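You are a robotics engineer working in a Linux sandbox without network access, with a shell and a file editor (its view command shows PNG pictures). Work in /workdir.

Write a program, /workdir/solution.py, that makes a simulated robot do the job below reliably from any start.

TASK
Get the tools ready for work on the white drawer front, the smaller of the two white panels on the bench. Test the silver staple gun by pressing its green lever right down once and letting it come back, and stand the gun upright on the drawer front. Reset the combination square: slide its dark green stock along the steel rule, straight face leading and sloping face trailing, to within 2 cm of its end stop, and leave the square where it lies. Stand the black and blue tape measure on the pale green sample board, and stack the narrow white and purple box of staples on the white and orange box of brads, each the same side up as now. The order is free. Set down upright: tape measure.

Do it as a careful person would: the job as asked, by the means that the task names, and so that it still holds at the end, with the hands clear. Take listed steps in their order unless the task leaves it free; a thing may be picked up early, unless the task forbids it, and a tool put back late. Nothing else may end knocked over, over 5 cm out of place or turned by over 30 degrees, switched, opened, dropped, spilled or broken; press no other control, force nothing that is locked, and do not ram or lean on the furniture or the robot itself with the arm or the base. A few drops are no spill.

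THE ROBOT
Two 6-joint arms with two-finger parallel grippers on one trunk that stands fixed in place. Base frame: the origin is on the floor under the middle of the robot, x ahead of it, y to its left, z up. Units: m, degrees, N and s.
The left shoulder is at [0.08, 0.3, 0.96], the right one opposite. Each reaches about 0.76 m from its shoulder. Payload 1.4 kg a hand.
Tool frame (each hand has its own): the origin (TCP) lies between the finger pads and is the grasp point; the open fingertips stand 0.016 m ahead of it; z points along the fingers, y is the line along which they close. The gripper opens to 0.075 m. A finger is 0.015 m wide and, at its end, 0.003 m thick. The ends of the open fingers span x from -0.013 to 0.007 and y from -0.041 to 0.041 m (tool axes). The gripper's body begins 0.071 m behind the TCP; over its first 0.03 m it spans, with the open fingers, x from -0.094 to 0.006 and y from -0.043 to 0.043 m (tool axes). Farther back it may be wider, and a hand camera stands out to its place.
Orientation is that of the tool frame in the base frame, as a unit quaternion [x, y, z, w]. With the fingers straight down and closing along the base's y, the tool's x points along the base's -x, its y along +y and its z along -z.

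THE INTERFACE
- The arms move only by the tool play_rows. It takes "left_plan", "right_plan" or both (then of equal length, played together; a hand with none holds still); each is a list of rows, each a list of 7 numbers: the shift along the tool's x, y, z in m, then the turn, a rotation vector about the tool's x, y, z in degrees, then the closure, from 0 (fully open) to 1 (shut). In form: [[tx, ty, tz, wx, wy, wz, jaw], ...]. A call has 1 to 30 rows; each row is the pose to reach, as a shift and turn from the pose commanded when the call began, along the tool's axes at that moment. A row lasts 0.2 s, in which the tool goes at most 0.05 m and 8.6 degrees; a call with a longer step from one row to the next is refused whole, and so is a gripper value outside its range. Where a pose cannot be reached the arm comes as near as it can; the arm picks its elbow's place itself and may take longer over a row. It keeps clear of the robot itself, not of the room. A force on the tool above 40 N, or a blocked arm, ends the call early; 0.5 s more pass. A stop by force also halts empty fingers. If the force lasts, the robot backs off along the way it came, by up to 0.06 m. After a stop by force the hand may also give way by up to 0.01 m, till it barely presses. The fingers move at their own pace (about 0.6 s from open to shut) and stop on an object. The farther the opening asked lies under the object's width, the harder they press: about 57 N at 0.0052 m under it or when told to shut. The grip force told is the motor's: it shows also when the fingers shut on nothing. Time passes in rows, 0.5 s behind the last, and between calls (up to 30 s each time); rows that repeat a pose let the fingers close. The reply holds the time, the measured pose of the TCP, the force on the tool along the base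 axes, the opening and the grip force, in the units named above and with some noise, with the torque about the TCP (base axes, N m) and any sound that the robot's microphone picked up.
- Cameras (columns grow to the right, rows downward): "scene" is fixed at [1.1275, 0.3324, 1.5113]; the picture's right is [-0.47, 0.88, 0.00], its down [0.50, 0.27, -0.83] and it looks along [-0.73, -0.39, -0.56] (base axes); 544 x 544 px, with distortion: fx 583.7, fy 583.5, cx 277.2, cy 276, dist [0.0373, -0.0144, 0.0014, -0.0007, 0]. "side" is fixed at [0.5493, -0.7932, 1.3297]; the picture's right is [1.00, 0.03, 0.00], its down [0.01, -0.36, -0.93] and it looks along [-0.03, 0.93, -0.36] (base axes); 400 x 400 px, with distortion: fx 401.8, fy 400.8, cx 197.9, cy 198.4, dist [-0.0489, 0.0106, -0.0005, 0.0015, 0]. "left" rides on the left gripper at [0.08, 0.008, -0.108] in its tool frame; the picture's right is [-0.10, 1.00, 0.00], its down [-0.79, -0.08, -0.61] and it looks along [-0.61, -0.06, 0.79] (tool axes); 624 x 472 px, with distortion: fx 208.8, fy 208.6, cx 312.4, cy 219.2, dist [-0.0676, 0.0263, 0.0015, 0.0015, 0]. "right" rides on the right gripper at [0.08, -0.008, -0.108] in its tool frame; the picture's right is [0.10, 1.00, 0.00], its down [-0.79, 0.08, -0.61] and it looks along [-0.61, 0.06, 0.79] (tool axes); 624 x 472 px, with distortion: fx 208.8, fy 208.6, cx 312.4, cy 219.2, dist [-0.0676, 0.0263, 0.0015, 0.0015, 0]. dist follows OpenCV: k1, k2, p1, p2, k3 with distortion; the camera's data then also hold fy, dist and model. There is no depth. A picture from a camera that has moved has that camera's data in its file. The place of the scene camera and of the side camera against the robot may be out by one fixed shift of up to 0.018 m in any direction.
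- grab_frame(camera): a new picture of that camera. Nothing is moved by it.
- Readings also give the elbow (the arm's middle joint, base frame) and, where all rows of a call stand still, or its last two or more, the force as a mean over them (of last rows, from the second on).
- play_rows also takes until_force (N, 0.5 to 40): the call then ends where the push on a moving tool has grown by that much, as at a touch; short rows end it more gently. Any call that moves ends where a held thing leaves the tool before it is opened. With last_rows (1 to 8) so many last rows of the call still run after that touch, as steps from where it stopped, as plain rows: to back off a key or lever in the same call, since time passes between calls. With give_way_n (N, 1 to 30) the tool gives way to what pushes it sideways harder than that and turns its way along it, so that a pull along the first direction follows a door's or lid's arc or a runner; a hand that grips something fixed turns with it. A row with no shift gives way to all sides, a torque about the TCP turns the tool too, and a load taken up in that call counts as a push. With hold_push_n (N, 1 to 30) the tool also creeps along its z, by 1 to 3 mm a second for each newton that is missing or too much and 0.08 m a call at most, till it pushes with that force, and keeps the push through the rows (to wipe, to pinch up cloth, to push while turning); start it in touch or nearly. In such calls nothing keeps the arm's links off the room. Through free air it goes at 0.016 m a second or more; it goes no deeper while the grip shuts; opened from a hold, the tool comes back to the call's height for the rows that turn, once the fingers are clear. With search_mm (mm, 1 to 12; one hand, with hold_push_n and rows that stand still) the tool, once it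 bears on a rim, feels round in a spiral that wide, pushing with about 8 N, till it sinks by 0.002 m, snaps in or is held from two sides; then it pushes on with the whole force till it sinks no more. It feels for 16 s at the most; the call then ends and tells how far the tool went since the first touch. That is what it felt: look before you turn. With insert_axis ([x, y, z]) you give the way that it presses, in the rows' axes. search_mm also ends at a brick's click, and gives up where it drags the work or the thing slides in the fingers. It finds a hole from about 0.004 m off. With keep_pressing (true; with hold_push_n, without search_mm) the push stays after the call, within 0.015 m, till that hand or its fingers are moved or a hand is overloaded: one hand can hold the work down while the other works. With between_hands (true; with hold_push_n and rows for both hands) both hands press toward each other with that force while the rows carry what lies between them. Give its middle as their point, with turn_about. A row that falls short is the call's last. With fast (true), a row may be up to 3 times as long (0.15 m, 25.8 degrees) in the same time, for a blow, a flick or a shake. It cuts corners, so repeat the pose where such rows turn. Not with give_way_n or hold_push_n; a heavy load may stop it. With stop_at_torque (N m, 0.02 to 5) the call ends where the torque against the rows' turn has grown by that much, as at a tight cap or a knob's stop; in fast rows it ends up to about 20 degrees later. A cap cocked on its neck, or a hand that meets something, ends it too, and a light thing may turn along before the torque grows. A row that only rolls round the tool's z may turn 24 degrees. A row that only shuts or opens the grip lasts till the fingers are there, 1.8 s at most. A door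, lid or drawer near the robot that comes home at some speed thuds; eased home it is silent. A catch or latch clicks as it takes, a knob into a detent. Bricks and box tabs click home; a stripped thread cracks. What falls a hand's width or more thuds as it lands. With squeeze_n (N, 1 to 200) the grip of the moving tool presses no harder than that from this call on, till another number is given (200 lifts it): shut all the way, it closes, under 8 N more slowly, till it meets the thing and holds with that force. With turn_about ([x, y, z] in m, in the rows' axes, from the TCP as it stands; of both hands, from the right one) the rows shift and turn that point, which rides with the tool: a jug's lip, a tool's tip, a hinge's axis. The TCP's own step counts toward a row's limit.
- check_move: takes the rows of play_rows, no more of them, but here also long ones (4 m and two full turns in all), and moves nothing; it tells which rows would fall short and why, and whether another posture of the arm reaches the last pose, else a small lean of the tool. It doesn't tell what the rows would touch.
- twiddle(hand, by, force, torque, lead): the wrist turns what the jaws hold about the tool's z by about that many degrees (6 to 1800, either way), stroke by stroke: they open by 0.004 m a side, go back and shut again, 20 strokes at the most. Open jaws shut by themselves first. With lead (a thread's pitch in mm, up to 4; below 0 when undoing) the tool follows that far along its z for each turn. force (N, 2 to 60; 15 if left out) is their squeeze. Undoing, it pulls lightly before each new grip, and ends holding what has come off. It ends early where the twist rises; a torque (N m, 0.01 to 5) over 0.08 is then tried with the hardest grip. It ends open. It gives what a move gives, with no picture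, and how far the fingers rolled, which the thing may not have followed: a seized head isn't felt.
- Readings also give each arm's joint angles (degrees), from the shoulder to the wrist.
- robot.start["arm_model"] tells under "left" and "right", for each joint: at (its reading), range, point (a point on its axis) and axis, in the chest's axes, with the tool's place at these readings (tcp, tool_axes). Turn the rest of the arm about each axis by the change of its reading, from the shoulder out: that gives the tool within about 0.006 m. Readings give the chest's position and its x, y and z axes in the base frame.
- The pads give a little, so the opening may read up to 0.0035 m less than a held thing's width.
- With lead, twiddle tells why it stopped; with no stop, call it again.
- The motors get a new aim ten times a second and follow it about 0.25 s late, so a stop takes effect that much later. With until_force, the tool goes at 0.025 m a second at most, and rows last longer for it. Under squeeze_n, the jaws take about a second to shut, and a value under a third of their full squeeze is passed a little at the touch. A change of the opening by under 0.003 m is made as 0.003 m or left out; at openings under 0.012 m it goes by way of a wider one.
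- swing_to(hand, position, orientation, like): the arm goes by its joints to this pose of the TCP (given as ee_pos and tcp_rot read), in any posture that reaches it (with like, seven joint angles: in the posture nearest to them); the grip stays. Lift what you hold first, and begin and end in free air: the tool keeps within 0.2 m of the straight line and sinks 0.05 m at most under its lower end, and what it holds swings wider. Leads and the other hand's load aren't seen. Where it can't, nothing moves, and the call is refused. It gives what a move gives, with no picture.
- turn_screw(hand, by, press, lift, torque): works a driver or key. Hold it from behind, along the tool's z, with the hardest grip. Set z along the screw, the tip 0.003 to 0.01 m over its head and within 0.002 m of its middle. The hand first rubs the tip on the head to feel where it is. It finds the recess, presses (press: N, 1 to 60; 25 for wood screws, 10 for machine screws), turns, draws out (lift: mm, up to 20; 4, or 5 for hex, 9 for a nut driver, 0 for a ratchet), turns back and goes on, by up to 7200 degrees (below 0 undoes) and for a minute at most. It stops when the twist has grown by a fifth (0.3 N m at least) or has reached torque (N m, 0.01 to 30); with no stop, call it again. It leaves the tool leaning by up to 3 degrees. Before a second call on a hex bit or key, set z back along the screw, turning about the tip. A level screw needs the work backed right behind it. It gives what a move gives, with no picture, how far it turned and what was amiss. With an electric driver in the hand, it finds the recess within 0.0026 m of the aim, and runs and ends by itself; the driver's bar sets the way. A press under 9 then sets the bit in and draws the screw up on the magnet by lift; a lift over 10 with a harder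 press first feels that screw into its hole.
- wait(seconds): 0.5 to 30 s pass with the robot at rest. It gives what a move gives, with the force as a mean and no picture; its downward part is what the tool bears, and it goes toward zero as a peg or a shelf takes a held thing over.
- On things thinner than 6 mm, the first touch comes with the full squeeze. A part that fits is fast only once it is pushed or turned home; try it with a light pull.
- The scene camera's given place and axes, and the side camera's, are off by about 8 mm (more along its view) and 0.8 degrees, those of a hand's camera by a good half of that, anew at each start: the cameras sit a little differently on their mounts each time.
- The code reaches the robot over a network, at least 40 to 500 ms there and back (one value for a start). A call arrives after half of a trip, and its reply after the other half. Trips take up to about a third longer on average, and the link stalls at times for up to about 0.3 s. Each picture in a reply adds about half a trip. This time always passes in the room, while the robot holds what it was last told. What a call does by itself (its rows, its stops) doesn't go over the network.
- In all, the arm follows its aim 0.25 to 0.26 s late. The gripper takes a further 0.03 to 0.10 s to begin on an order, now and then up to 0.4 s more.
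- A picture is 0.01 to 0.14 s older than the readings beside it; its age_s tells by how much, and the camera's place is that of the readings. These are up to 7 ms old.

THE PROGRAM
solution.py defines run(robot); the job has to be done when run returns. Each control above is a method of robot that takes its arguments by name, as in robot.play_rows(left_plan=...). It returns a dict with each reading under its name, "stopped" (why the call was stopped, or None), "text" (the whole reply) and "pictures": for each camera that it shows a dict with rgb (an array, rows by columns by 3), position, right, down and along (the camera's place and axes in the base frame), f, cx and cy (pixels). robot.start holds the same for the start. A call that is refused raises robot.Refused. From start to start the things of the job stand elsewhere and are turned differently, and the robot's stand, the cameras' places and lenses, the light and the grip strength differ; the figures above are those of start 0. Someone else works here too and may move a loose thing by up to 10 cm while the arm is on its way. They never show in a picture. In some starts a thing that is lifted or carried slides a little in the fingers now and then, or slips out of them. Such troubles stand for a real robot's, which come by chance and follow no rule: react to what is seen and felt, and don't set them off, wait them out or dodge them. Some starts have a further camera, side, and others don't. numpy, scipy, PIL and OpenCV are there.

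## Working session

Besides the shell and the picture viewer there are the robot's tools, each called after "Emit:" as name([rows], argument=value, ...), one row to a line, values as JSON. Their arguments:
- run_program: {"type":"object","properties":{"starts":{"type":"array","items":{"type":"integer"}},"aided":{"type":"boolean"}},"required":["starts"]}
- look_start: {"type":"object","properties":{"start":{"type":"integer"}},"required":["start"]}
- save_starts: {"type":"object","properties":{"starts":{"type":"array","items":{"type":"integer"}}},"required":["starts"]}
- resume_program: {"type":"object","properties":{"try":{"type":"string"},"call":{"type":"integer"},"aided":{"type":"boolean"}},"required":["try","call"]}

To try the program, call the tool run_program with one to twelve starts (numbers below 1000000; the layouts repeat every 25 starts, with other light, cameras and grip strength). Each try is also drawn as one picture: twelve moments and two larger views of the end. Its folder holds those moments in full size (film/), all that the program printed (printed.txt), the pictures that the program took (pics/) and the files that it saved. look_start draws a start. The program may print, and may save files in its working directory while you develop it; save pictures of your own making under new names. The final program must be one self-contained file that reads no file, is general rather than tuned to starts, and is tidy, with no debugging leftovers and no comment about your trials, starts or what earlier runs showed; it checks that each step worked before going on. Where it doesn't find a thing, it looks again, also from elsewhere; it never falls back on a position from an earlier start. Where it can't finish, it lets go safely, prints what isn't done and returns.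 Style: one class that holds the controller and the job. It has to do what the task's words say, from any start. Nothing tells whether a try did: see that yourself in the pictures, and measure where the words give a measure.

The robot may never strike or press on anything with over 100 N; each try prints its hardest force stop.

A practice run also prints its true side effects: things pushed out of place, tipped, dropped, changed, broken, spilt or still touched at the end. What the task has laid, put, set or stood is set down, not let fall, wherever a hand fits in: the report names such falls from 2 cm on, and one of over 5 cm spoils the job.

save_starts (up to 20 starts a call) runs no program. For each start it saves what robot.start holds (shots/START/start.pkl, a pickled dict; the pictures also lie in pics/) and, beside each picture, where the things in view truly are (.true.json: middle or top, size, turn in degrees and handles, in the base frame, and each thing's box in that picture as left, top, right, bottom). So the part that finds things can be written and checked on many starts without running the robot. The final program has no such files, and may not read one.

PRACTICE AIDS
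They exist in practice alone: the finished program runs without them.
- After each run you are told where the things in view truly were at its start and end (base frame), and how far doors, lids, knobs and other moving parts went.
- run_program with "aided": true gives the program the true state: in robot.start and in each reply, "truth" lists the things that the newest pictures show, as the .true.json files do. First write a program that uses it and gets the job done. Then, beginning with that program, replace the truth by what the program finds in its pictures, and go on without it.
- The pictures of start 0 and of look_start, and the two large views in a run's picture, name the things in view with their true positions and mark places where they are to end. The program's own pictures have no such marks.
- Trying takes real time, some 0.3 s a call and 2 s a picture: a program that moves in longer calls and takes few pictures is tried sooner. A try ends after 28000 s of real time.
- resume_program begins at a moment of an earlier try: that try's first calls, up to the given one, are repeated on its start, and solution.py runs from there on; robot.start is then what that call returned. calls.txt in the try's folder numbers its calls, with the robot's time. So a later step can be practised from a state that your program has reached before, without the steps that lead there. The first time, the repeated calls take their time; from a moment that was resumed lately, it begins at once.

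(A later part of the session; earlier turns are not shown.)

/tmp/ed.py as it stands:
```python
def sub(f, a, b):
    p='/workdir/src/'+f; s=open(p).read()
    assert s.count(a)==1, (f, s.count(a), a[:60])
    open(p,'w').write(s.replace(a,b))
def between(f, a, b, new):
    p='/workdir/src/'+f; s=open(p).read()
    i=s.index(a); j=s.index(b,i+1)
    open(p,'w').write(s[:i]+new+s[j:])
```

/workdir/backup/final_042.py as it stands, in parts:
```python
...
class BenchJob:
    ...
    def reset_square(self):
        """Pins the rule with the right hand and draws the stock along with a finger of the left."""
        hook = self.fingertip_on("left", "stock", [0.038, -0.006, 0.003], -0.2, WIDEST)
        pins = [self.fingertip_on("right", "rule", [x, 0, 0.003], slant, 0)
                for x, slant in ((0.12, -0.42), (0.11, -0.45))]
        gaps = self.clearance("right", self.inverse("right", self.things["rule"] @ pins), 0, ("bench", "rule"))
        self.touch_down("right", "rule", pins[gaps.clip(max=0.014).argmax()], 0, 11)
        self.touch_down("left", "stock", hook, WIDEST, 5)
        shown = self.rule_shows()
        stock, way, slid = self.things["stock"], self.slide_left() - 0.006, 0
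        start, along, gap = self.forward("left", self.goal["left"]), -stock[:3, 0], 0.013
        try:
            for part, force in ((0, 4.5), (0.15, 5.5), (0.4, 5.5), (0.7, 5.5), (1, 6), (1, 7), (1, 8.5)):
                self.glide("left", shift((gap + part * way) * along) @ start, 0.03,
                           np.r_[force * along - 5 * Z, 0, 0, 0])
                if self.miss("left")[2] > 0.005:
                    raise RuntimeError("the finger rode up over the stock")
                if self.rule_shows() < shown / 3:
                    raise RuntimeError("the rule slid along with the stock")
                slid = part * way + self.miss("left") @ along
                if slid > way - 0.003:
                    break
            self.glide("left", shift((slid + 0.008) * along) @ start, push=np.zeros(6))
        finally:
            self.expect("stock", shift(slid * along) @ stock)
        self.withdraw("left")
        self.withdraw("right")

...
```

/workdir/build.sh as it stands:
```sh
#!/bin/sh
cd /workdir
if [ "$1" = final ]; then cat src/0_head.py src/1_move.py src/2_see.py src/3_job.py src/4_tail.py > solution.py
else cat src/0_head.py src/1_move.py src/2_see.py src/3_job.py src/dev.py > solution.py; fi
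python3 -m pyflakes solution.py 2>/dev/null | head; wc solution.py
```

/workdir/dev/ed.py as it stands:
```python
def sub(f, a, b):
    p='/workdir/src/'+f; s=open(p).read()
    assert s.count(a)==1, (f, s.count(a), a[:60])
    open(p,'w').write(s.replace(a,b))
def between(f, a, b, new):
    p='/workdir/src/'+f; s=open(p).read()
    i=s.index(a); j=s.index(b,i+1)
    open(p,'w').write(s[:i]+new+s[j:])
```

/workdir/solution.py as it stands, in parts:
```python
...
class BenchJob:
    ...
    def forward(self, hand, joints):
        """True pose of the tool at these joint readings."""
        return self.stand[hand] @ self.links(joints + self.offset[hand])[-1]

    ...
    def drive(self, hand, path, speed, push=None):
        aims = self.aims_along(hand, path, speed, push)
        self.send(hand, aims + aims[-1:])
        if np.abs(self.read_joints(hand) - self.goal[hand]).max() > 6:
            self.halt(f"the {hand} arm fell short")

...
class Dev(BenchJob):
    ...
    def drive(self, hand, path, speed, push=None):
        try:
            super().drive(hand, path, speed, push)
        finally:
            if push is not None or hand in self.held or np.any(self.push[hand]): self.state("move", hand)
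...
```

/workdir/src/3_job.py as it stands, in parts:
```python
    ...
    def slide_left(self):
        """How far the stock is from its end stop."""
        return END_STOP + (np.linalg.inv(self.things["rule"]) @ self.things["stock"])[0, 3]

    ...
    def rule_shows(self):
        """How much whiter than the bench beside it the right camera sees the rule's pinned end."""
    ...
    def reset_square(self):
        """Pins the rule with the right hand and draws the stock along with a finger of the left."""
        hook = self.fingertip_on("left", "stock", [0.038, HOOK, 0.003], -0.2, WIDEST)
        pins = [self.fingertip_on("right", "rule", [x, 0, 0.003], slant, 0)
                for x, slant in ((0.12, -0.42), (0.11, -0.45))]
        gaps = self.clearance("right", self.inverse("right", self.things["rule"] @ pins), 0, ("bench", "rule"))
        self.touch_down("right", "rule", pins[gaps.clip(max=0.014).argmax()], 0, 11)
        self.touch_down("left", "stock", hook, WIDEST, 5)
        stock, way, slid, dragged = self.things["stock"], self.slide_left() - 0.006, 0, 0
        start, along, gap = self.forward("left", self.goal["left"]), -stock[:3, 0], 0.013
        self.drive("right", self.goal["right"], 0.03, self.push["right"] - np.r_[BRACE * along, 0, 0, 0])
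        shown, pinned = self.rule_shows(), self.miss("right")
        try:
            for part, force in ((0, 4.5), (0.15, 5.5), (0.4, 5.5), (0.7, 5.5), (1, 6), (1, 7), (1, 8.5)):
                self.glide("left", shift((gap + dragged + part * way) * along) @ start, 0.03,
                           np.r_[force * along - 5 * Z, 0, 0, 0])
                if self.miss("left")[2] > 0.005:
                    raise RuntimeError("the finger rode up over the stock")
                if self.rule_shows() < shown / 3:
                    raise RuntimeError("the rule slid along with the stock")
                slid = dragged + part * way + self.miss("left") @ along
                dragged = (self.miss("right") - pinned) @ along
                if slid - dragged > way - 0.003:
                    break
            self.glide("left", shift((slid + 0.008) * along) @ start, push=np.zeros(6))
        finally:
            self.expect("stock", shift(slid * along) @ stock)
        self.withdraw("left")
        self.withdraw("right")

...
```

```bash
cd /workdir/dev; python3 - <<'E'
from ed import *
sub('3_job.py','self.slide_left() - 0.006, 0, 0','self.slide_left() - 0.002, 0, 0')
sub('3_job.py','.argmax()], 0, 11)','.argmax()], 0, PIN)')
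E
cd /workdir; sh build.sh; printf '\nHOOK, BRACE, PIN = -0.001, 3, 11\n' >> solution.py
```

```text
 1451  9422 80386 solution.py
```

Emit:
resume_program(try="042_start164", call=191, aided=true)

```text
start 164: the program ran to its end; ended at 476 s after 66 calls; force stops 0; side effects: none; picture: runs/049_start164/film.png
truly, at the start (base frame, m): staple gun lever middle [0.53, -0.175, 0.985], turned to -0.0 degrees (shut 0.0, open 18.0); staple gun middle [0.53, -0.15, 0.942], turned -90.0 degrees; drawer front middle [0.717, -0.008, 0.889], turned -83.0 degrees; tape measure middle [0.423, -0.11, 0.913], turned 85.0 degrees; painted sample board middle [0.53, -0.185, 0.886], turned -90.0 degrees; square stock middle [0.559, 0.091, 0.888], slid to 0.08 (shut 0.0, open 0.18); staple box middle [0.442, 0.096, 0.892], turned -68.0 degrees; brad box middle [0.43, -0.21, 0.895], turned -90.0 degrees; combination square middle [0.52, 0.08, 0.881], turned -90.0 degrees; lamp lead connector middle [0.675, -0.345, 0.884], turned -90.0 degrees; lamp lead middle [0.68, -0.405, 0.883]; lamp lead splice middle [0.68, -0.48, 0.883], turned -90.0 degrees
truly, at the end (base frame, m): staple gun lever middle [0.723, -0.083, 0.984], turned to -0.0 degrees (shut 0.0, open 18.0); staple gun middle [0.72, -0.058, 0.941], turned -83.0 degrees; drawer front middle [0.717, -0.008, 0.889], turned -84.0 degrees; tape measure middle [0.529, -0.184, 0.925], turned 75.0 degrees; painted sample board middle [0.53, -0.184, 0.886], turned -90.0 degrees; square stock middle [0.558, 0.167, 0.888], slid to 0.0044 (shut 0.0, open 0.18); staple box middle [0.429, -0.212, 0.922], turned -59.0 degrees; brad box middle [0.43, -0.21, 0.895], turned -90.0 degrees; combination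 square middle [0.519, 0.08, 0.881], turned -90.0 degrees; lamp lead connector middle [0.675, -0.345, 0.884], turned -90.0 degrees; impact driver direction switch middle [0.744, -0.386, 1.122], turned to -24.0 degrees (shut -24.0, open 24.0); lamp lead middle [0.68, -0.405, 0.883]
truly, parts that move: staple gun lever turns from 0 (shut) to 18 (open) degrees: -0 at the start, -0 to -0 on the way, -0 at the end; square stock slides from 0 (shut) to 180 (open) mm: 80 at the start, 4.4 to 80 on the way, 4.4 at the end; impact driver direction switch turns from -24 (shut) to 24 (open) degrees: -24 at the start, -24 to -24 on the way, -24 at the end; impact driver trigger slides from 0 (shut) to 8 (open) mm: -0 at the start, -0 to -0 on the way, -0 at the end; third hinge screw slides from 0 (shut) to 12 (open) mm: 0 at the start, 0 to 0 on the way, 0 at the end; fourth hinge screw slides from 0 (shut) to 12 (open) mm: 12 at the start, 12 to 12 on the way, 12 at the end; impact driver battery left release key turns from 0 (shut) to 8 (open) degrees: -0 at the start, -0 to -0 on the way, -0 at the end; cordless drill battery right release key turns from 0 (shut) to 8 (open) degrees: -0 at the start, -0 to -0 on the way, -0 at the end
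Not done: stack the staples on the brads.
```

```bash
cd /workdir; grep -v "search\|look#" runs/049_start164/notes.txt | cut -c1-200
```

```text
 364.7 HALT resumed
 394.4 survey#0 (0,) 10s sto 0.87 fro 0.99 gun 0.92 tap 0.85 boa 0.91 rul 0.88 {'brads', 'staples'} gun [ 3.5 -5.7] boa [ 0.7 -4.9] fro [-0.5 -5.8] rul [ 2.2 -3.9] tap [-0.2 -5.2] slide 0.0809
 394.4 reset_square
 419.4   move r z 16.7 F [ -0.  -0. -11.] err [-5.2 -5.2 -1.7] defl [ 0.1 -3.6 -1.6 -0.9  2.6  0.6] Fz 8.7 w 0.0 [0.559, 0.091, 0.888] 0.08 t [0.52, 0.08, 0.881]
 427.6   move l z 25.1 F [-0. -0. -5.] err [-3.5  0.7 -0.6] defl [ 0.1 -1.2 -1.2  0.2  0.6  0.3] Fz 7.1 w 0.075 [0.559, 0.091, 0.888] 0.08 t [0.52, 0.08, 0.881]
 429.1   move r z 16.6 F [ -0.  -3. -11.] err [-4.7 -6.9 -1.8] defl [ 0.8 -3.5 -2.  -2.1  5.3  1.3] Fz 8.3 w 0.0 [0.559, 0.091, 0.888] 0.08 t [0.52, 0.08, 0.881]
 429.1   shows 0.336 pin [-4.7 -6.9 -1.8] F [-1.6, 1.6, 8.3] L [5.1, -3.2, 7.0]
 431.6   move l z 24.6 F [ 0.1  4.5 -5. ] err [-2.1  0.2 -1. ] defl [-1.6 -1.1 -1.8 -2.9 -2.9 -1.4] Fz 4.3 w 0.075 [0.559, 0.091, 0.888] 0.0799 t [0.52, 0.08, 0.881]
 431.6   shows 0.338 pin [-4.6 -6.9 -1.8] F [-2.7, 1.6, 8.5] L [3.3, -7.0, 4.3]
 433.8   move l z 22.9 F [ 0.1  5.5 -5. ] err [-2.4 -9.1 -2.7] defl [-2.4 -1.  -1.8 -4.5 -5.  -2.2] Fz 5.3 w 0.075 [0.559, 0.091, 0.888] 0.0797 t [0.52, 0.08, 0.881]
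 433.8   shows 0.329 pin [-4.6 -6.8 -1.8] F [-2.7, 1.1, 8.9] L [3.2, -9.3, 5.3]
 436.2   move l z 23.3 F [ 0.1  5.5 -5. ] err [ 0.6 -2.5 -2.4] defl [-1.4 -1.1 -1.6 -4.4 -5.7 -1.6] Fz 5.2 w 0.075 [0.559, 0.118, 0.888] 0.0528 t [0.52, 0.08, 0.881]
 436.2   shows 0.336 pin [-4.5 -6.8 -1.8] F [-2.4, 1.7, 8.5] L [4.6, -6.8, 5.2]
 438.6   move l z 23.2 F [ 0.1  5.5 -5. ] err [ 2.  -1.3 -2.4] defl [-1.3 -1.  -1.6 -4.4 -5.4 -1.6] Fz 6.1 w 0.075 [0.559, 0.143, 0.888] 0.0282 t [0.52, 0.08, 0.881]
 438.6   shows 0.355 pin [-4.5 -6.7 -1.8] F [-2.5, 2.0, 9.2] L [4.2, -4.3, 6.1]
 440.8   move l z 23.8 F [ 0.1  6.  -5. ] err [ 0.9 -0.8 -1.8] defl [-1.6 -1.3 -1.2 -4.5 -5.8 -1.7] Fz 5.1 w 0.075 [0.558, 0.166, 0.888] 0.0047 t [0.519, 0.08, 0.881]
 440.8   shows 0.355 pin [-4.5 -6.7 -1.8] F [-1.9, 1.6, 8.4] L [1.7, -4.7, 5.1]
 443.0   move l z 25.3 F [0. 0. 0.] err [ 0.2 -0.6 -0.4] defl [ 0.4 -0.7  0.5 -0.4 -1.   0.2] Fz -0.6 w 0.075 [0.558, 0.167, 0.888] 0.0044 t [0.519, 0.08, 0.881]
 451.0   move r z 21.2 F [0. 0. 0.] err [ 0.8 -1.3  2.8] defl [-0.   0.3  0.2 -0.1 -0.  -0.3] Fz -0.8 w 0.0 [0.558, 0.167, 0.888] 0.0044 t [0.519, 0.08, 0.881]
 476.2 survey#16 (0,) 5s sto 0.92 fro 0.98 gun 0.94 tap 0.87 boa 0.91 rul 0.88 {'brads', 'staples'} gun [ 3.7 -3.8] boa [ 2.7 -4.1] fro [ 0.9 -4.6] rul [ 3.4 -3.8] tap [ 1.9 -4.2] slide 0.0044
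```

```bash
cd /workdir; sh build.sh; printf '\nHOOK, BRACE, PIN = -0.001, 3, 6.5\n' >> solution.py
```

```text
 1451  9422 80386 solution.py
```

Emit:
resume_program(try="042_start164", call=191, aided=true)

```text
start 164: the program ran to its end; ended at 489 s after 71 calls; force stops 0; side effects: none; picture: runs/050_start164/film.png
truly, at the start (base frame, m): staple gun lever middle [0.53, -0.175, 0.985], turned to -0.0 degrees (shut 0.0, open 18.0); staple gun middle [0.53, -0.15, 0.942], turned -90.0 degrees; drawer front middle [0.717, -0.008, 0.889], turned -83.0 degrees; tape measure middle [0.423, -0.11, 0.913], turned 85.0 degrees; painted sample board middle [0.53, -0.185, 0.886], turned -90.0 degrees; square stock middle [0.559, 0.091, 0.888], slid to 0.08 (shut 0.0, open 0.18); staple box middle [0.442, 0.096, 0.892], turned -68.0 degrees; brad box middle [0.43, -0.21, 0.895], turned -90.0 degrees; combination square middle [0.52, 0.08, 0.881], turned -90.0 degrees; lamp lead connector middle [0.675, -0.345, 0.884], turned -90.0 degrees; lamp lead middle [0.68, -0.405, 0.883]; lamp lead splice middle [0.68, -0.48, 0.883], turned -90.0 degrees
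truly, at the end (base frame, m): staple gun lever middle [0.723, -0.083, 0.984], turned to -0.0 degrees (shut 0.0, open 18.0); staple gun middle [0.72, -0.058, 0.941], turned -83.0 degrees; drawer front middle [0.717, -0.008, 0.889], turned -84.0 degrees; tape measure middle [0.529, -0.184, 0.925], turned 75.0 degrees; painted sample board middle [0.53, -0.184, 0.886], turned -90.0 degrees; square stock middle [0.558, 0.169, 0.888], slid to 0.0025 (shut 0.0, open 0.18); staple box middle [0.429, -0.212, 0.922], turned -59.0 degrees; brad box middle [0.43, -0.21, 0.895], turned -90.0 degrees; combination square middle [0.519, 0.081, 0.881], turned -90.0 degrees; lamp lead connector middle [0.675, -0.345, 0.884], turned -90.0 degrees; impact driver direction switch middle [0.744, -0.386, 1.122], turned to -24.0 degrees (shut -24.0, open 24.0); lamp lead middle [0.68, -0.405, 0.883]
truly, parts that move: staple gun lever turns from 0 (shut) to 18 (open) degrees: -0 at the start, -0 to -0 on the way, -0 at the end; square stock slides from 0 (shut) to 180 (open) mm: 80 at the start, 2.5 to 80 on the way, 2.5 at the end; impact driver direction switch turns from -24 (shut) to 24 (open) degrees: -24 at the start, -24 to -24 on the way, -24 at the end; impact driver trigger slides from 0 (shut) to 8 (open) mm: -0 at the start, -0 to -0 on the way, -0 at the end; third hinge screw slides from 0 (shut) to 12 (open) mm: 0 at the start, 0 to 0 on the way, 0 at the end; fourth hinge screw slides from 0 (shut) to 12 (open) mm: 12 at the start, 12 to 12 on the way, 12 at the end; impact driver battery left release key turns from 0 (shut) to 8 (open) degrees: -0 at the start, -0 to -0 on the way, -0 at the end; cordless drill battery right release key turns from 0 (shut) to 8 (open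) degrees: -0 at the start, -0 to -0 on the way, -0 at the end
Not done: stack the staples on the brads.
```

```bash
cd /workdir; grep -v "search\|look#" runs/050_start164/notes.txt | sed 's/defl \[[^]]*\]//' | cut -c1-170
```

```text
 364.7 HALT resumed
 394.3 survey#0 (0,) 10s sto 0.87 fro 1.00 gun 0.91 sta 0.19 tap 0.87 boa 0.91 rul 0.88 {'staples', 'brads'} gun [ 3.2 -6.1] boa [ 0.2 -5.4] fro [-0.8 -6.5] rul [ 2.1 -4.
 394.3 reset_square
 420.2   move r z 17.9 F [-0.  -0.  -6.5] err [-1.9 -2.6 -0.6]  Fz 6.2 w 0.0 [0.559, 0.091, 0.888] 0.08 t [0.52, 0.08, 0.881]
 439.9   move l z 25.2 F [-0. -0. -5.] err [-4.1  0.9 -0.4]  Fz 3.5 w 0.075 [0.559, 0.091, 0.888] 0.08 t [0.52, 0.08, 0.881]
 441.4   move r z 17.5 F [-0.  -3.  -6.5] err [-0.6 -5.  -0.9]  Fz 4.4 w 0.0 [0.559, 0.091, 0.888] 0.08 t [0.52, 0.08, 0.881]
 441.4   shows 0.372 pin [-0.6 -5.  -0.9] F [-2.8, 1.7, 4.4] L [0.2, 0.6, 4.1]
 443.8   move l z 25.2 F [ 0.   4.5 -5. ] err [-3.2 -0.4 -0.5]  Fz 2.1 w 0.075 [0.559, 0.091, 0.888] 0.08 t [0.52, 0.08, 0.881]
 443.8   shows 0.374 pin [-0.7 -5.  -0.9] F [-0.9, 1.8, 4.7] L [1.4, -6.7, 2.1]
 446.1   move l z 23.6 F [ 0.   5.5 -5. ] err [-3.  -9.7 -2. ]  Fz 3.6 w 0.075 [0.559, 0.091, 0.888] 0.0796 t [0.52, 0.08, 0.881]
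 446.1   shows 0.370 pin [-0.7 -5.  -0.9] F [-1.2, 2.4, 5.3] L [3.7, -8.7, 3.6]
 448.5   move l z 23.6 F [ 0.   5.5 -5. ] err [-0.2 -1.6 -2. ]  Fz 4.3 w 0.075 [0.559, 0.12, 0.888] 0.051 t [0.52, 0.08, 0.881]
 448.5   shows 0.368 pin [-0.7 -4.9 -0.9] F [-2.5, 1.9, 5.1] L [4.7, -6.6, 4.3]
 450.9   move l z 23.9 F [ 0.   5.5 -5. ] err [ 1.  -1.5 -1.8]  Fz 4.3 w 0.075 [0.559, 0.144, 0.888] 0.0273 t [0.52, 0.08, 0.881]
 450.9   shows 0.381 pin [-0.7 -4.9 -0.9] F [-1.7, 1.7, 5.5] L [5.1, -6.1, 4.3]
 453.0   move l z 25.7 F [ 0.1  6.  -5. ] err [0.9 0.2 0.1]  Fz 4.2 w 0.075 [0.558, 0.169, 0.888] 0.0027 t [0.519, 0.081, 0.881]
 453.0   shows 0.381 pin [-0.7 -4.8 -0.9] F [-2.3, 0.5, 4.8] L [3.7, -5.9, 4.2]
 455.2   move l z 28.0 F [0. 0. 0.] err [ 0.1 -1.   2.4]  Fz 0.1 w 0.075 [0.558, 0.169, 0.888] 0.0025 t [0.519, 0.081, 0.881]
 463.0   move r z 21.0 F [0. 0. 0.] err [-1.3 -1.2  2.6]  Fz -1.6 w 0.0 [0.558, 0.169, 0.888] 0.0025 t [0.519, 0.081, 0.881]
 488.4 survey#16 (0,) 5s sto 0.92 fro 0.98 gun 0.92 sta 0.17 tap 0.88 boa 0.91 rul 0.87 {'staples', 'brads'} gun [ 3.7 -4.8] boa [ 2.4 -5. ] fro [ 0.9 -5.8] rul [ 3.4 -5.
```

```bash
cd /workdir; sh build.sh; printf '\nHOOK, BRACE, PIN = -0.001, 0, 6.5\n' >> solution.py
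```

```text
 1451  9422 80386 solution.py
```

Emit:
resume_program(try="042_start164", call=191, aided=true)

```text
start 164: the program ran to its end; ended at 635 s after 161 calls; force stops 0; side effects: combi square was pushed out of place; picture: runs/051_start164/film.png
truly, at the start (base frame, m): staple gun lever middle [0.53, -0.175, 0.985], turned to -0.0 degrees (shut 0.0, open 18.0); staple gun middle [0.53, -0.15, 0.942], turned -90.0 degrees; drawer front middle [0.717, -0.008, 0.889], turned -83.0 degrees; tape measure middle [0.423, -0.11, 0.913], turned 85.0 degrees; painted sample board middle [0.53, -0.185, 0.886], turned -90.0 degrees; square stock middle [0.559, 0.091, 0.888], slid to 0.08 (shut 0.0, open 0.18); staple box middle [0.442, 0.096, 0.892], turned -68.0 degrees; brad box middle [0.43, -0.21, 0.895], turned -90.0 degrees; combination square middle [0.52, 0.08, 0.881], turned -90.0 degrees; lamp lead connector middle [0.675, -0.345, 0.884], turned -90.0 degrees; lamp lead middle [0.68, -0.405, 0.883]; lamp lead splice middle [0.68, -0.48, 0.883], turned -90.0 degrees
truly, at the end (base frame, m): staple gun lever middle [0.723, -0.083, 0.984], turned to -0.0 degrees (shut 0.0, open 18.0); staple gun middle [0.72, -0.058, 0.941], turned -83.0 degrees; drawer front middle [0.717, -0.008, 0.889], turned -84.0 degrees; tape measure middle [0.529, -0.184, 0.925], turned 75.0 degrees; painted sample board middle [0.53, -0.184, 0.886], turned -90.0 degrees; square stock middle [0.557, 0.21, 0.888], slid to 0.0141 (shut 0.0, open 0.18); staple box middle [0.429, -0.212, 0.922], turned -59.0 degrees; brad box middle [0.43, -0.21, 0.895], turned -90.0 degrees; combination square middle [0.518, 0.133, 0.881], turned -90.0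 degrees; lamp lead connector middle [0.675, -0.345, 0.884], turned -90.0 degrees; impact driver direction switch middle [0.744, -0.386, 1.122], turned to -24.0 degrees (shut -24.0, open 24.0); lamp lead middle [0.68, -0.405, 0.883]
truly, parts that move: staple gun lever turns from 0 (shut) to 18 (open) degrees: -0 at the start, -0 to -0 on the way, -0 at the end; square stock slides from 0 (shut) to 180 (open) mm: 80 at the start, 14.1 to 80 on the way, 14.1 at the end; impact driver direction switch turns from -24 (shut) to 24 (open) degrees: -24 at the start, -24 to -24 on the way, -24 at the end; impact driver trigger slides from 0 (shut) to 8 (open) mm: -0 at the start, -0 to -0 on the way, -0 at the end; third hinge screw slides from 0 (shut) to 12 (open) mm: 0 at the start, 0 to 0 on the way, 0 at the end; fourth hinge screw slides from 0 (shut) to 12 (open) mm: 12 at the start, 12 to 12 on the way, 12 at the end; impact driver battery left release key turns from 0 (shut) to 8 (open) degrees: -0 at the start, -0 to -0 on the way, -0 at the end; cordless drill battery right release key turns from 0 (shut) to 8 (open) degrees: -0 at the start, -0 to -0 on the way, -0 at the end
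Trying to reset the square: the rule slid along with the stock.
Trying to reset the square: the rule slid along with the stock.
Trying to reset the square: the rule slid along with the stock.
Not done: stack the staples on the brads.
```

```bash
cd /workdir; grep -v "search\|look#" runs/051_start164/notes.txt | sed 's/defl \[[^]]*\]//' | cut -c1-150
```

```text
 364.7 HALT resumed
 394.4 survey#0 (0,) 10s sto 0.87 fro 0.99 gun 0.93 sta 0.19 tap 0.84 boa 0.91 rul 0.88 {'staples', 'brads'} gun [ 3.5 -4.2] boa [ 1.  -3.9] fro [-0.6
 394.4 reset_square
 424.2   move r z 17.9 F [-0.  -0.  -6.5] err [-4.4 -2.4 -0.5]  Fz 7.8 w 0.0 [0.559, 0.091, 0.888] 0.08 t [0.52, 0.08, 0.881]
 432.6   move l z 24.6 F [-0. -0. -5.] err [-4.1  1.1 -1. ]  Fz 3.1 w 0.075 [0.559, 0.091, 0.888] 0.08 t [0.52, 0.08, 0.881]
 433.9   move r z 17.8 F [-0.  -0.  -6.5] err [-4.4 -2.4 -0.6]  Fz 7.6 w 0.0 [0.559, 0.091, 0.888] 0.08 t [0.52, 0.08, 0.881]
 433.9   shows 0.415 pin [-4.4 -2.4 -0.6] F [2.3, 0.6, 7.6] L [-1.6, 1.7, 3.2]
 436.3   move l z 24.7 F [ 0.   4.5 -5. ] err [-3.2  0.5 -1. ]  Fz 4.1 w 0.075 [0.559, 0.091, 0.888] 0.08 t [0.52, 0.08, 0.881]
 436.3   shows 0.424 pin [-4.2 -2.5 -0.5] F [3.1, 0.6, 6.6] L [-1.2, -3.5, 4.1]
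 438.6 JUMP combination square [3. 8. 0.] yaw -1.0 tilt 0 R [0.52, -0.045, 0.897] L [0.514, 0.096, 0.908]
 438.6   move l z 24.0 F [ 0.1  5.5 -5. ] err [-1.4 -1.4 -1.7]  Fz 5.7 w 0.075 [0.562, 0.099, 0.888] 0.0794 t [0.523, 0.088, 0.881]
 438.6   shows 0.341 pin [-2.5  1.8 -0.5] F [2.7, 2.3, 5.8] L [3.8, -7.8, 5.7]
 441.2   move l z 23.3 F [ 0.1  5.5 -5. ] err [-0.7 -5.1 -2.3]  Fz 4.5 w 0.075 [0.562, 0.119, 0.888] 0.0609 t [0.523, 0.09, 0.881]
 441.2   shows 0.212 pin [-2.3  2.3 -0.6] F [1.9, 1.1, 5.5] L [3.8, -7.4, 4.5]
 443.6   move l z 23.5 F [ 0.1  5.5 -5. ] err [-1.2 -6.5 -2.1]  Fz 5.3 w 0.075 [0.56, 0.142, 0.888] 0.0404 t [0.521, 0.091, 0.881]
 443.6   shows 0.171 pin [-2.3  2.9 -0.5] F [1.2, 1.3, 5.1] L [4.9, -8.2, 5.3]
 445.9   move l z 23.4 F [ 0.1  6.  -5. ] err [-2.  -2.9 -2.2]  Fz 4.8 w 0.075 [0.558, 0.17, 0.888] 0.0172 t [0.519, 0.096, 0.881]
 445.9   shows -0.043 pin [-2.   3.5 -0.9] F [1.3, 1.5, 4.8] L [3.6, -8.8, 4.8]
 445.9 FAILED the rule slid along with the stock
 448.0   move l z 24.5 F [0. 0. 0.] err [-1.4 -5.3 -1.1]  Fz -1.9 w 0.075 [0.558, 0.17, 0.888] 0.0171 t [0.519, 0.096, 0.881]
 455.5   move r z 20.2 F [0. 0. 0.] err [-2.   2.9  1.8]  Fz -2.4 w 0.0 [0.557, 0.17, 0.888] 0.0166 t [0.519, 0.096, 0.881]
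 480.8 survey#16 (0,) 5s sto 0.91 fro 0.99 gun 0.94 sta 0.15 tap 0.86 boa 0.91 rul 0.88 {'staples', 'brads'} gun [  2.8 -14.1] boa [  0.5 -12.3] fro [
 480.8 reset_square
 494.3   move r z 17.8 F [-0.  -0.  -6.5] err [-4.1 -3.5 -0.8]  Fz 5.7 w 0.0 [0.557, 0.17, 0.888] 0.0166 t [0.519, 0.096, 0.881]
 510.4   move l z 24.2 F [-0. -0. -5.] err [-2.3  0.8 -2.2]  Fz 5.0 w 0.075 [0.557, 0.17, 0.888] 0.0166 t [0.519, 0.096, 0.881]
 511.7   move r z 17.8 F [-0.  -0.  -6.5] err [-3.9 -3.4 -0.8]  Fz 6.0 w 0.0 [0.557, 0.17, 0.888] 0.0166 t [0.519, 0.096, 0.881]
 511.7   shows 0.360 pin [-3.9 -3.4 -0.8] F [-1.3, -0.4, 6.0] L [2.2, -0.9, 4.5]
 513.9   move l z 24.1 F [ 0.   4.5 -5. ] err [-2.2  0.5 -2.3]  Fz 4.0 w 0.075 [0.557, 0.171, 0.888] 0.0166 t [0.519, 0.097, 0.881]
 513.9   shows 0.360 pin [-4.  -3.1 -0.6] F [-0.5, -1.4, 6.1] L [3.2, -5.2, 4.0]
 515.4   move l z 23.8 F [ 0.   5.5 -5. ] err [-2.8 -0.7 -2.6]  Fz 0.4 w 0.075 [0.557, 0.171, 0.888] 0.0166 t [0.519, 0.097, 0.881]
 515.4   shows 0.363 pin [-3.9 -3.  -0.7] F [-0.3, -0.2, 5.0] L [-9.3, -2.9, 0.4]
 517.0   move l z 23.8 F [ 0.   5.5 -5. ] err [-2.3 -2.7 -2.6]  Fz 4.5 w 0.075 [0.557, 0.173, 0.888] 0.0165 t [0.519, 0.098, 0.881]
 517.0   shows 0.363 pin [-3.5 -1.8 -0.8] F [0.4, -0.6, 6.0] L [2.8, -6.8, 4.5]
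 518.8 JUMP combination square [-1.  9.  0.] yaw 0.0 tilt 0 R [0.518, -0.028, 0.898] L [0.514, 0.178, 0.908]
 518.8   move l z 23.5 F [ 0.   5.5 -5. ] err [-2.8  0.2 -2.9]  Fz 4.5 w 0.075 [0.557, 0.182, 0.888] 0.0163 t [0.518, 0.107, 0.881]
 518.8   shows 0.204 pin [-3.4  0.9 -0.6] F [-0.3, 0.4, 5.1] L [4.5, -5.9, 4.5]
 520.5 JUMP combination square [0. 6. 0.] yaw -1.0 tilt 0 R [0.518, -0.026, 0.897] L [0.514, 0.185, 0.907]
 520.5   move l z 23.3 F [ 0.  6. -5.] err [-2.8 -0.1 -3.1]  Fz 5.1 w 0.075 [0.557, 0.188, 0.888] 0.0161 t [0.518, 0.113, 0.881]
 520.5   shows -0.054 pin [-3.5  3.2 -1. ] F [-4.2, -0.9, 3.4] L [2.4, -6.3, 5.1]
 520.5 FAILED the rule slid along with the stock
 522.7   move l z 24.3 F [0. 0. 0.] err [-2.4 -3.  -2.1]  Fz -1.7 w 0.075 [0.557, 0.188, 0.888] 0.016 t [0.518, 0.113, 0.881]
 530.7   move r z 19.3 F [0. 0. 0.] err [-2.9  2.9  0.7]  Fz -0.3 w 0.0 [0.557, 0.188, 0.888] 0.0158 t [0.518, 0.113, 0.881]
 556.1 survey#32 (0,) 5s sto 0.92 fro 0.99 gun 0.94 sta 0.17 tap 0.86 boa 0.91 rul 0.88 {'staples', 'brads'} gun [  3.  -15.5] boa [  0.6 -13.8] fro [
 556.1 reset_square
 576.9   move r z 18.3 F [-0.  -0.  -6.5] err [-2.9 -2.5 -0.3]  Fz 5.4 w 0.0 [0.557, 0.188, 0.888] 0.0158 t [0.518, 0.113, 0.881]
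 588.0   move l z 24.4 F [-0. -0. -5.] err [-1.7 -0.1 -2. ]  Fz 6.1 w 0.075 [0.557, 0.188, 0.888] 0.0159 t [0.518, 0.113, 0.881]
 589.3   move r z 18.1 F [-0.  -0.  -6.5] err [-2.9 -2.4 -0.5]  Fz 5.4 w 0.0 [0.557, 0.188, 0.888] 0.0159 t [0.518, 0.113, 0.881]
 589.3   shows 0.368 pin [-2.9 -2.4 -0.5] F [-0.5, -0.3, 5.4] L [5.9, -2.5, 6.1]
 591.3   move l z 24.5 F [ 0.1  4.5 -5. ] err [-1.1  0.6 -1.9]  Fz 3.9 w 0.075 [0.557, 0.189, 0.888] 0.0159 t [0.518, 0.114, 0.881]
 591.3   shows 0.369 pin [-2.7 -1.6 -0.3] F [-0.1, 0.4, 4.7] L [3.7, -5.5, 3.9]
 592.8   move l z 24.2 F [ 0.1  5.5 -5. ] err [-1.8 -1.2 -2.2]  Fz 4.7 w 0.075 [0.557, 0.189, 0.888] 0.0158 t [0.518, 0.114, 0.881]
 592.8   shows 0.368 pin [-2.6 -1.6 -0.4] F [0.5, -0.4, 5.5] L [5.0, -7.4, 4.7]
 594.4   move l z 23.7 F [ 0.1  5.5 -5. ] err [-1.6 -3.7 -2.7]  Fz 4.5 w 0.075 [0.557, 0.19, 0.888] 0.0157 t [0.518, 0.115, 0.881]
 594.4   shows 0.363 pin [-2.6 -1.4 -0.4] F [-0.6, -1.1, 5.1] L [4.5, -8.6, 4.5]
 595.9 JUMP combination square [0. 8. 0.] yaw 0.0 tilt 0 R [0.518, -0.012, 0.898] L [0.516, 0.195, 0.908]
 595.9   move l z 24.2 F [ 0.1  5.5 -5. ] err [-0.9  0.5 -2.2]  Fz 5.2 w 0.075 [0.558, 0.198, 0.888] 0.0153 t [0.518, 0.123, 0.881]
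 595.9   shows 0.230 pin [-3.   1.  -0.4] F [-0.4, -0.5, 4.2] L [5.9, -5.5, 5.2]
 597.7   move l z 23.8 F [ 0.1  6.  -5. ] err [-1.  -3.2 -2.6]  Fz 4.9 w 0.075 [0.558, 0.201, 0.888] 0.0151 t [0.518, 0.125, 0.881]
 597.7   shows 0.131 pin [-2.9  1.5 -0.3] F [-1.1, -0.5, 4.1] L [5.2, -7.4, 4.9]
 599.2 JUMP combination square [0. 8. 0.] yaw 0.0 tilt 0 R [0.518, -0.01, 0.897] L [0.515, 0.206, 0.908]
 599.2   move l z 24.2 F [ 0.1  7.  -5. ] err [-1.6  4.8 -2.2]  Fz 2.2 w 0.075 [0.557, 0.209, 0.888] 0.0142 t [0.518, 0.133, 0.881]
 599.2   shows -0.063 pin [-3.1  3.  -0.6] F [-0.4, 0.5, 5.0] L [-0.7, -5.5, 2.2]
 599.2 FAILED the rule slid along with the stock
 601.7   move l z 25.3 F [0. 0. 0.] err [-1.   0.6 -1.1]  Fz -0.3 w 0.075 [0.557, 0.21, 0.888] 0.0141 t [0.518, 0.133, 0.881]
 609.6   move r z 21.6 F [0. 0. 0.] err [-2.4  3.   3. ]  Fz -3.1 w 0.0 [0.557, 0.21, 0.888] 0.0141 t [0.518, 0.133, 0.881]
 635.1 survey#49 (0,) 5s sto 0.93 fro 0.99 gun 0.94 sta 0.17 tap 0.84 boa 0.91 rul 0.87 {'staples', 'brads'} gun [  3.1 -16.7] boa [  0.3 -14.9] fro [
```

```bash
cd /workdir; cp backup/src_042/3_job.py src/3_job.py; cd dev; python3 - <<'E'
from ed import *
sub('3_job.py','''        shown = self.rule_shows()
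        stock, way, slid = self.things["stock"], self.slide_left() - 0.006, 0
        start, along, gap = self.forward("left", self.goal["left"]), -stock[:3, 0], 0.013
''','''        stock, way, slid = self.things["stock"], self.slide_left() - 0.004, 0
        start, along, gap = self.forward("left", self.goal["left"]), -stock[:3, 0], 0.013
        braced = self.push["right"] - np.r_[3 * along, 0, 0, 0]  # the soft arm would give way with the rule
        self.drive("right", self.goal["right"], 0.03, braced)
        shown = self.rule_shows()
''')
E
cd /workdir; sh build.sh final; diff solution.py backup/final_042.py; cd dev; timeout 500 python3 fake.py 0 | tail -5
```

```text
 1344  8694 73272 solution.py
1263,1266d1262
<         stock, way, slid = self.things["stock"], self.slide_left() - 0.004, 0
<         start, along, gap = self.forward("left", self.goal["left"]), -stock[:3, 0], 0.013
<         braced = self.push["right"] - np.r_[3 * along, 0, 0, 0]  # the soft arm would give way with the rule
<         self.drive("right", self.goal["right"], 0.03, braced)
1267a1264,1265
>         stock, way, slid = self.things["stock"], self.slide_left() - 0.006, 0
>         start, along, gap = self.forward("left", self.goal["left"]), -stock[:3, 0], 0.013
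   tape board right cost [1.8] tilt -22 open 0.07 h 0.035 turn -15 lift 0.042
   staples brads right cost [1.6] tilt -30 open 0.07 h 0.018 turn 8 lift 0.045
   pin things 18 arms 22 tape [0. 0.]
The tools are ready.
   rows 1068 cpu 1.6
```

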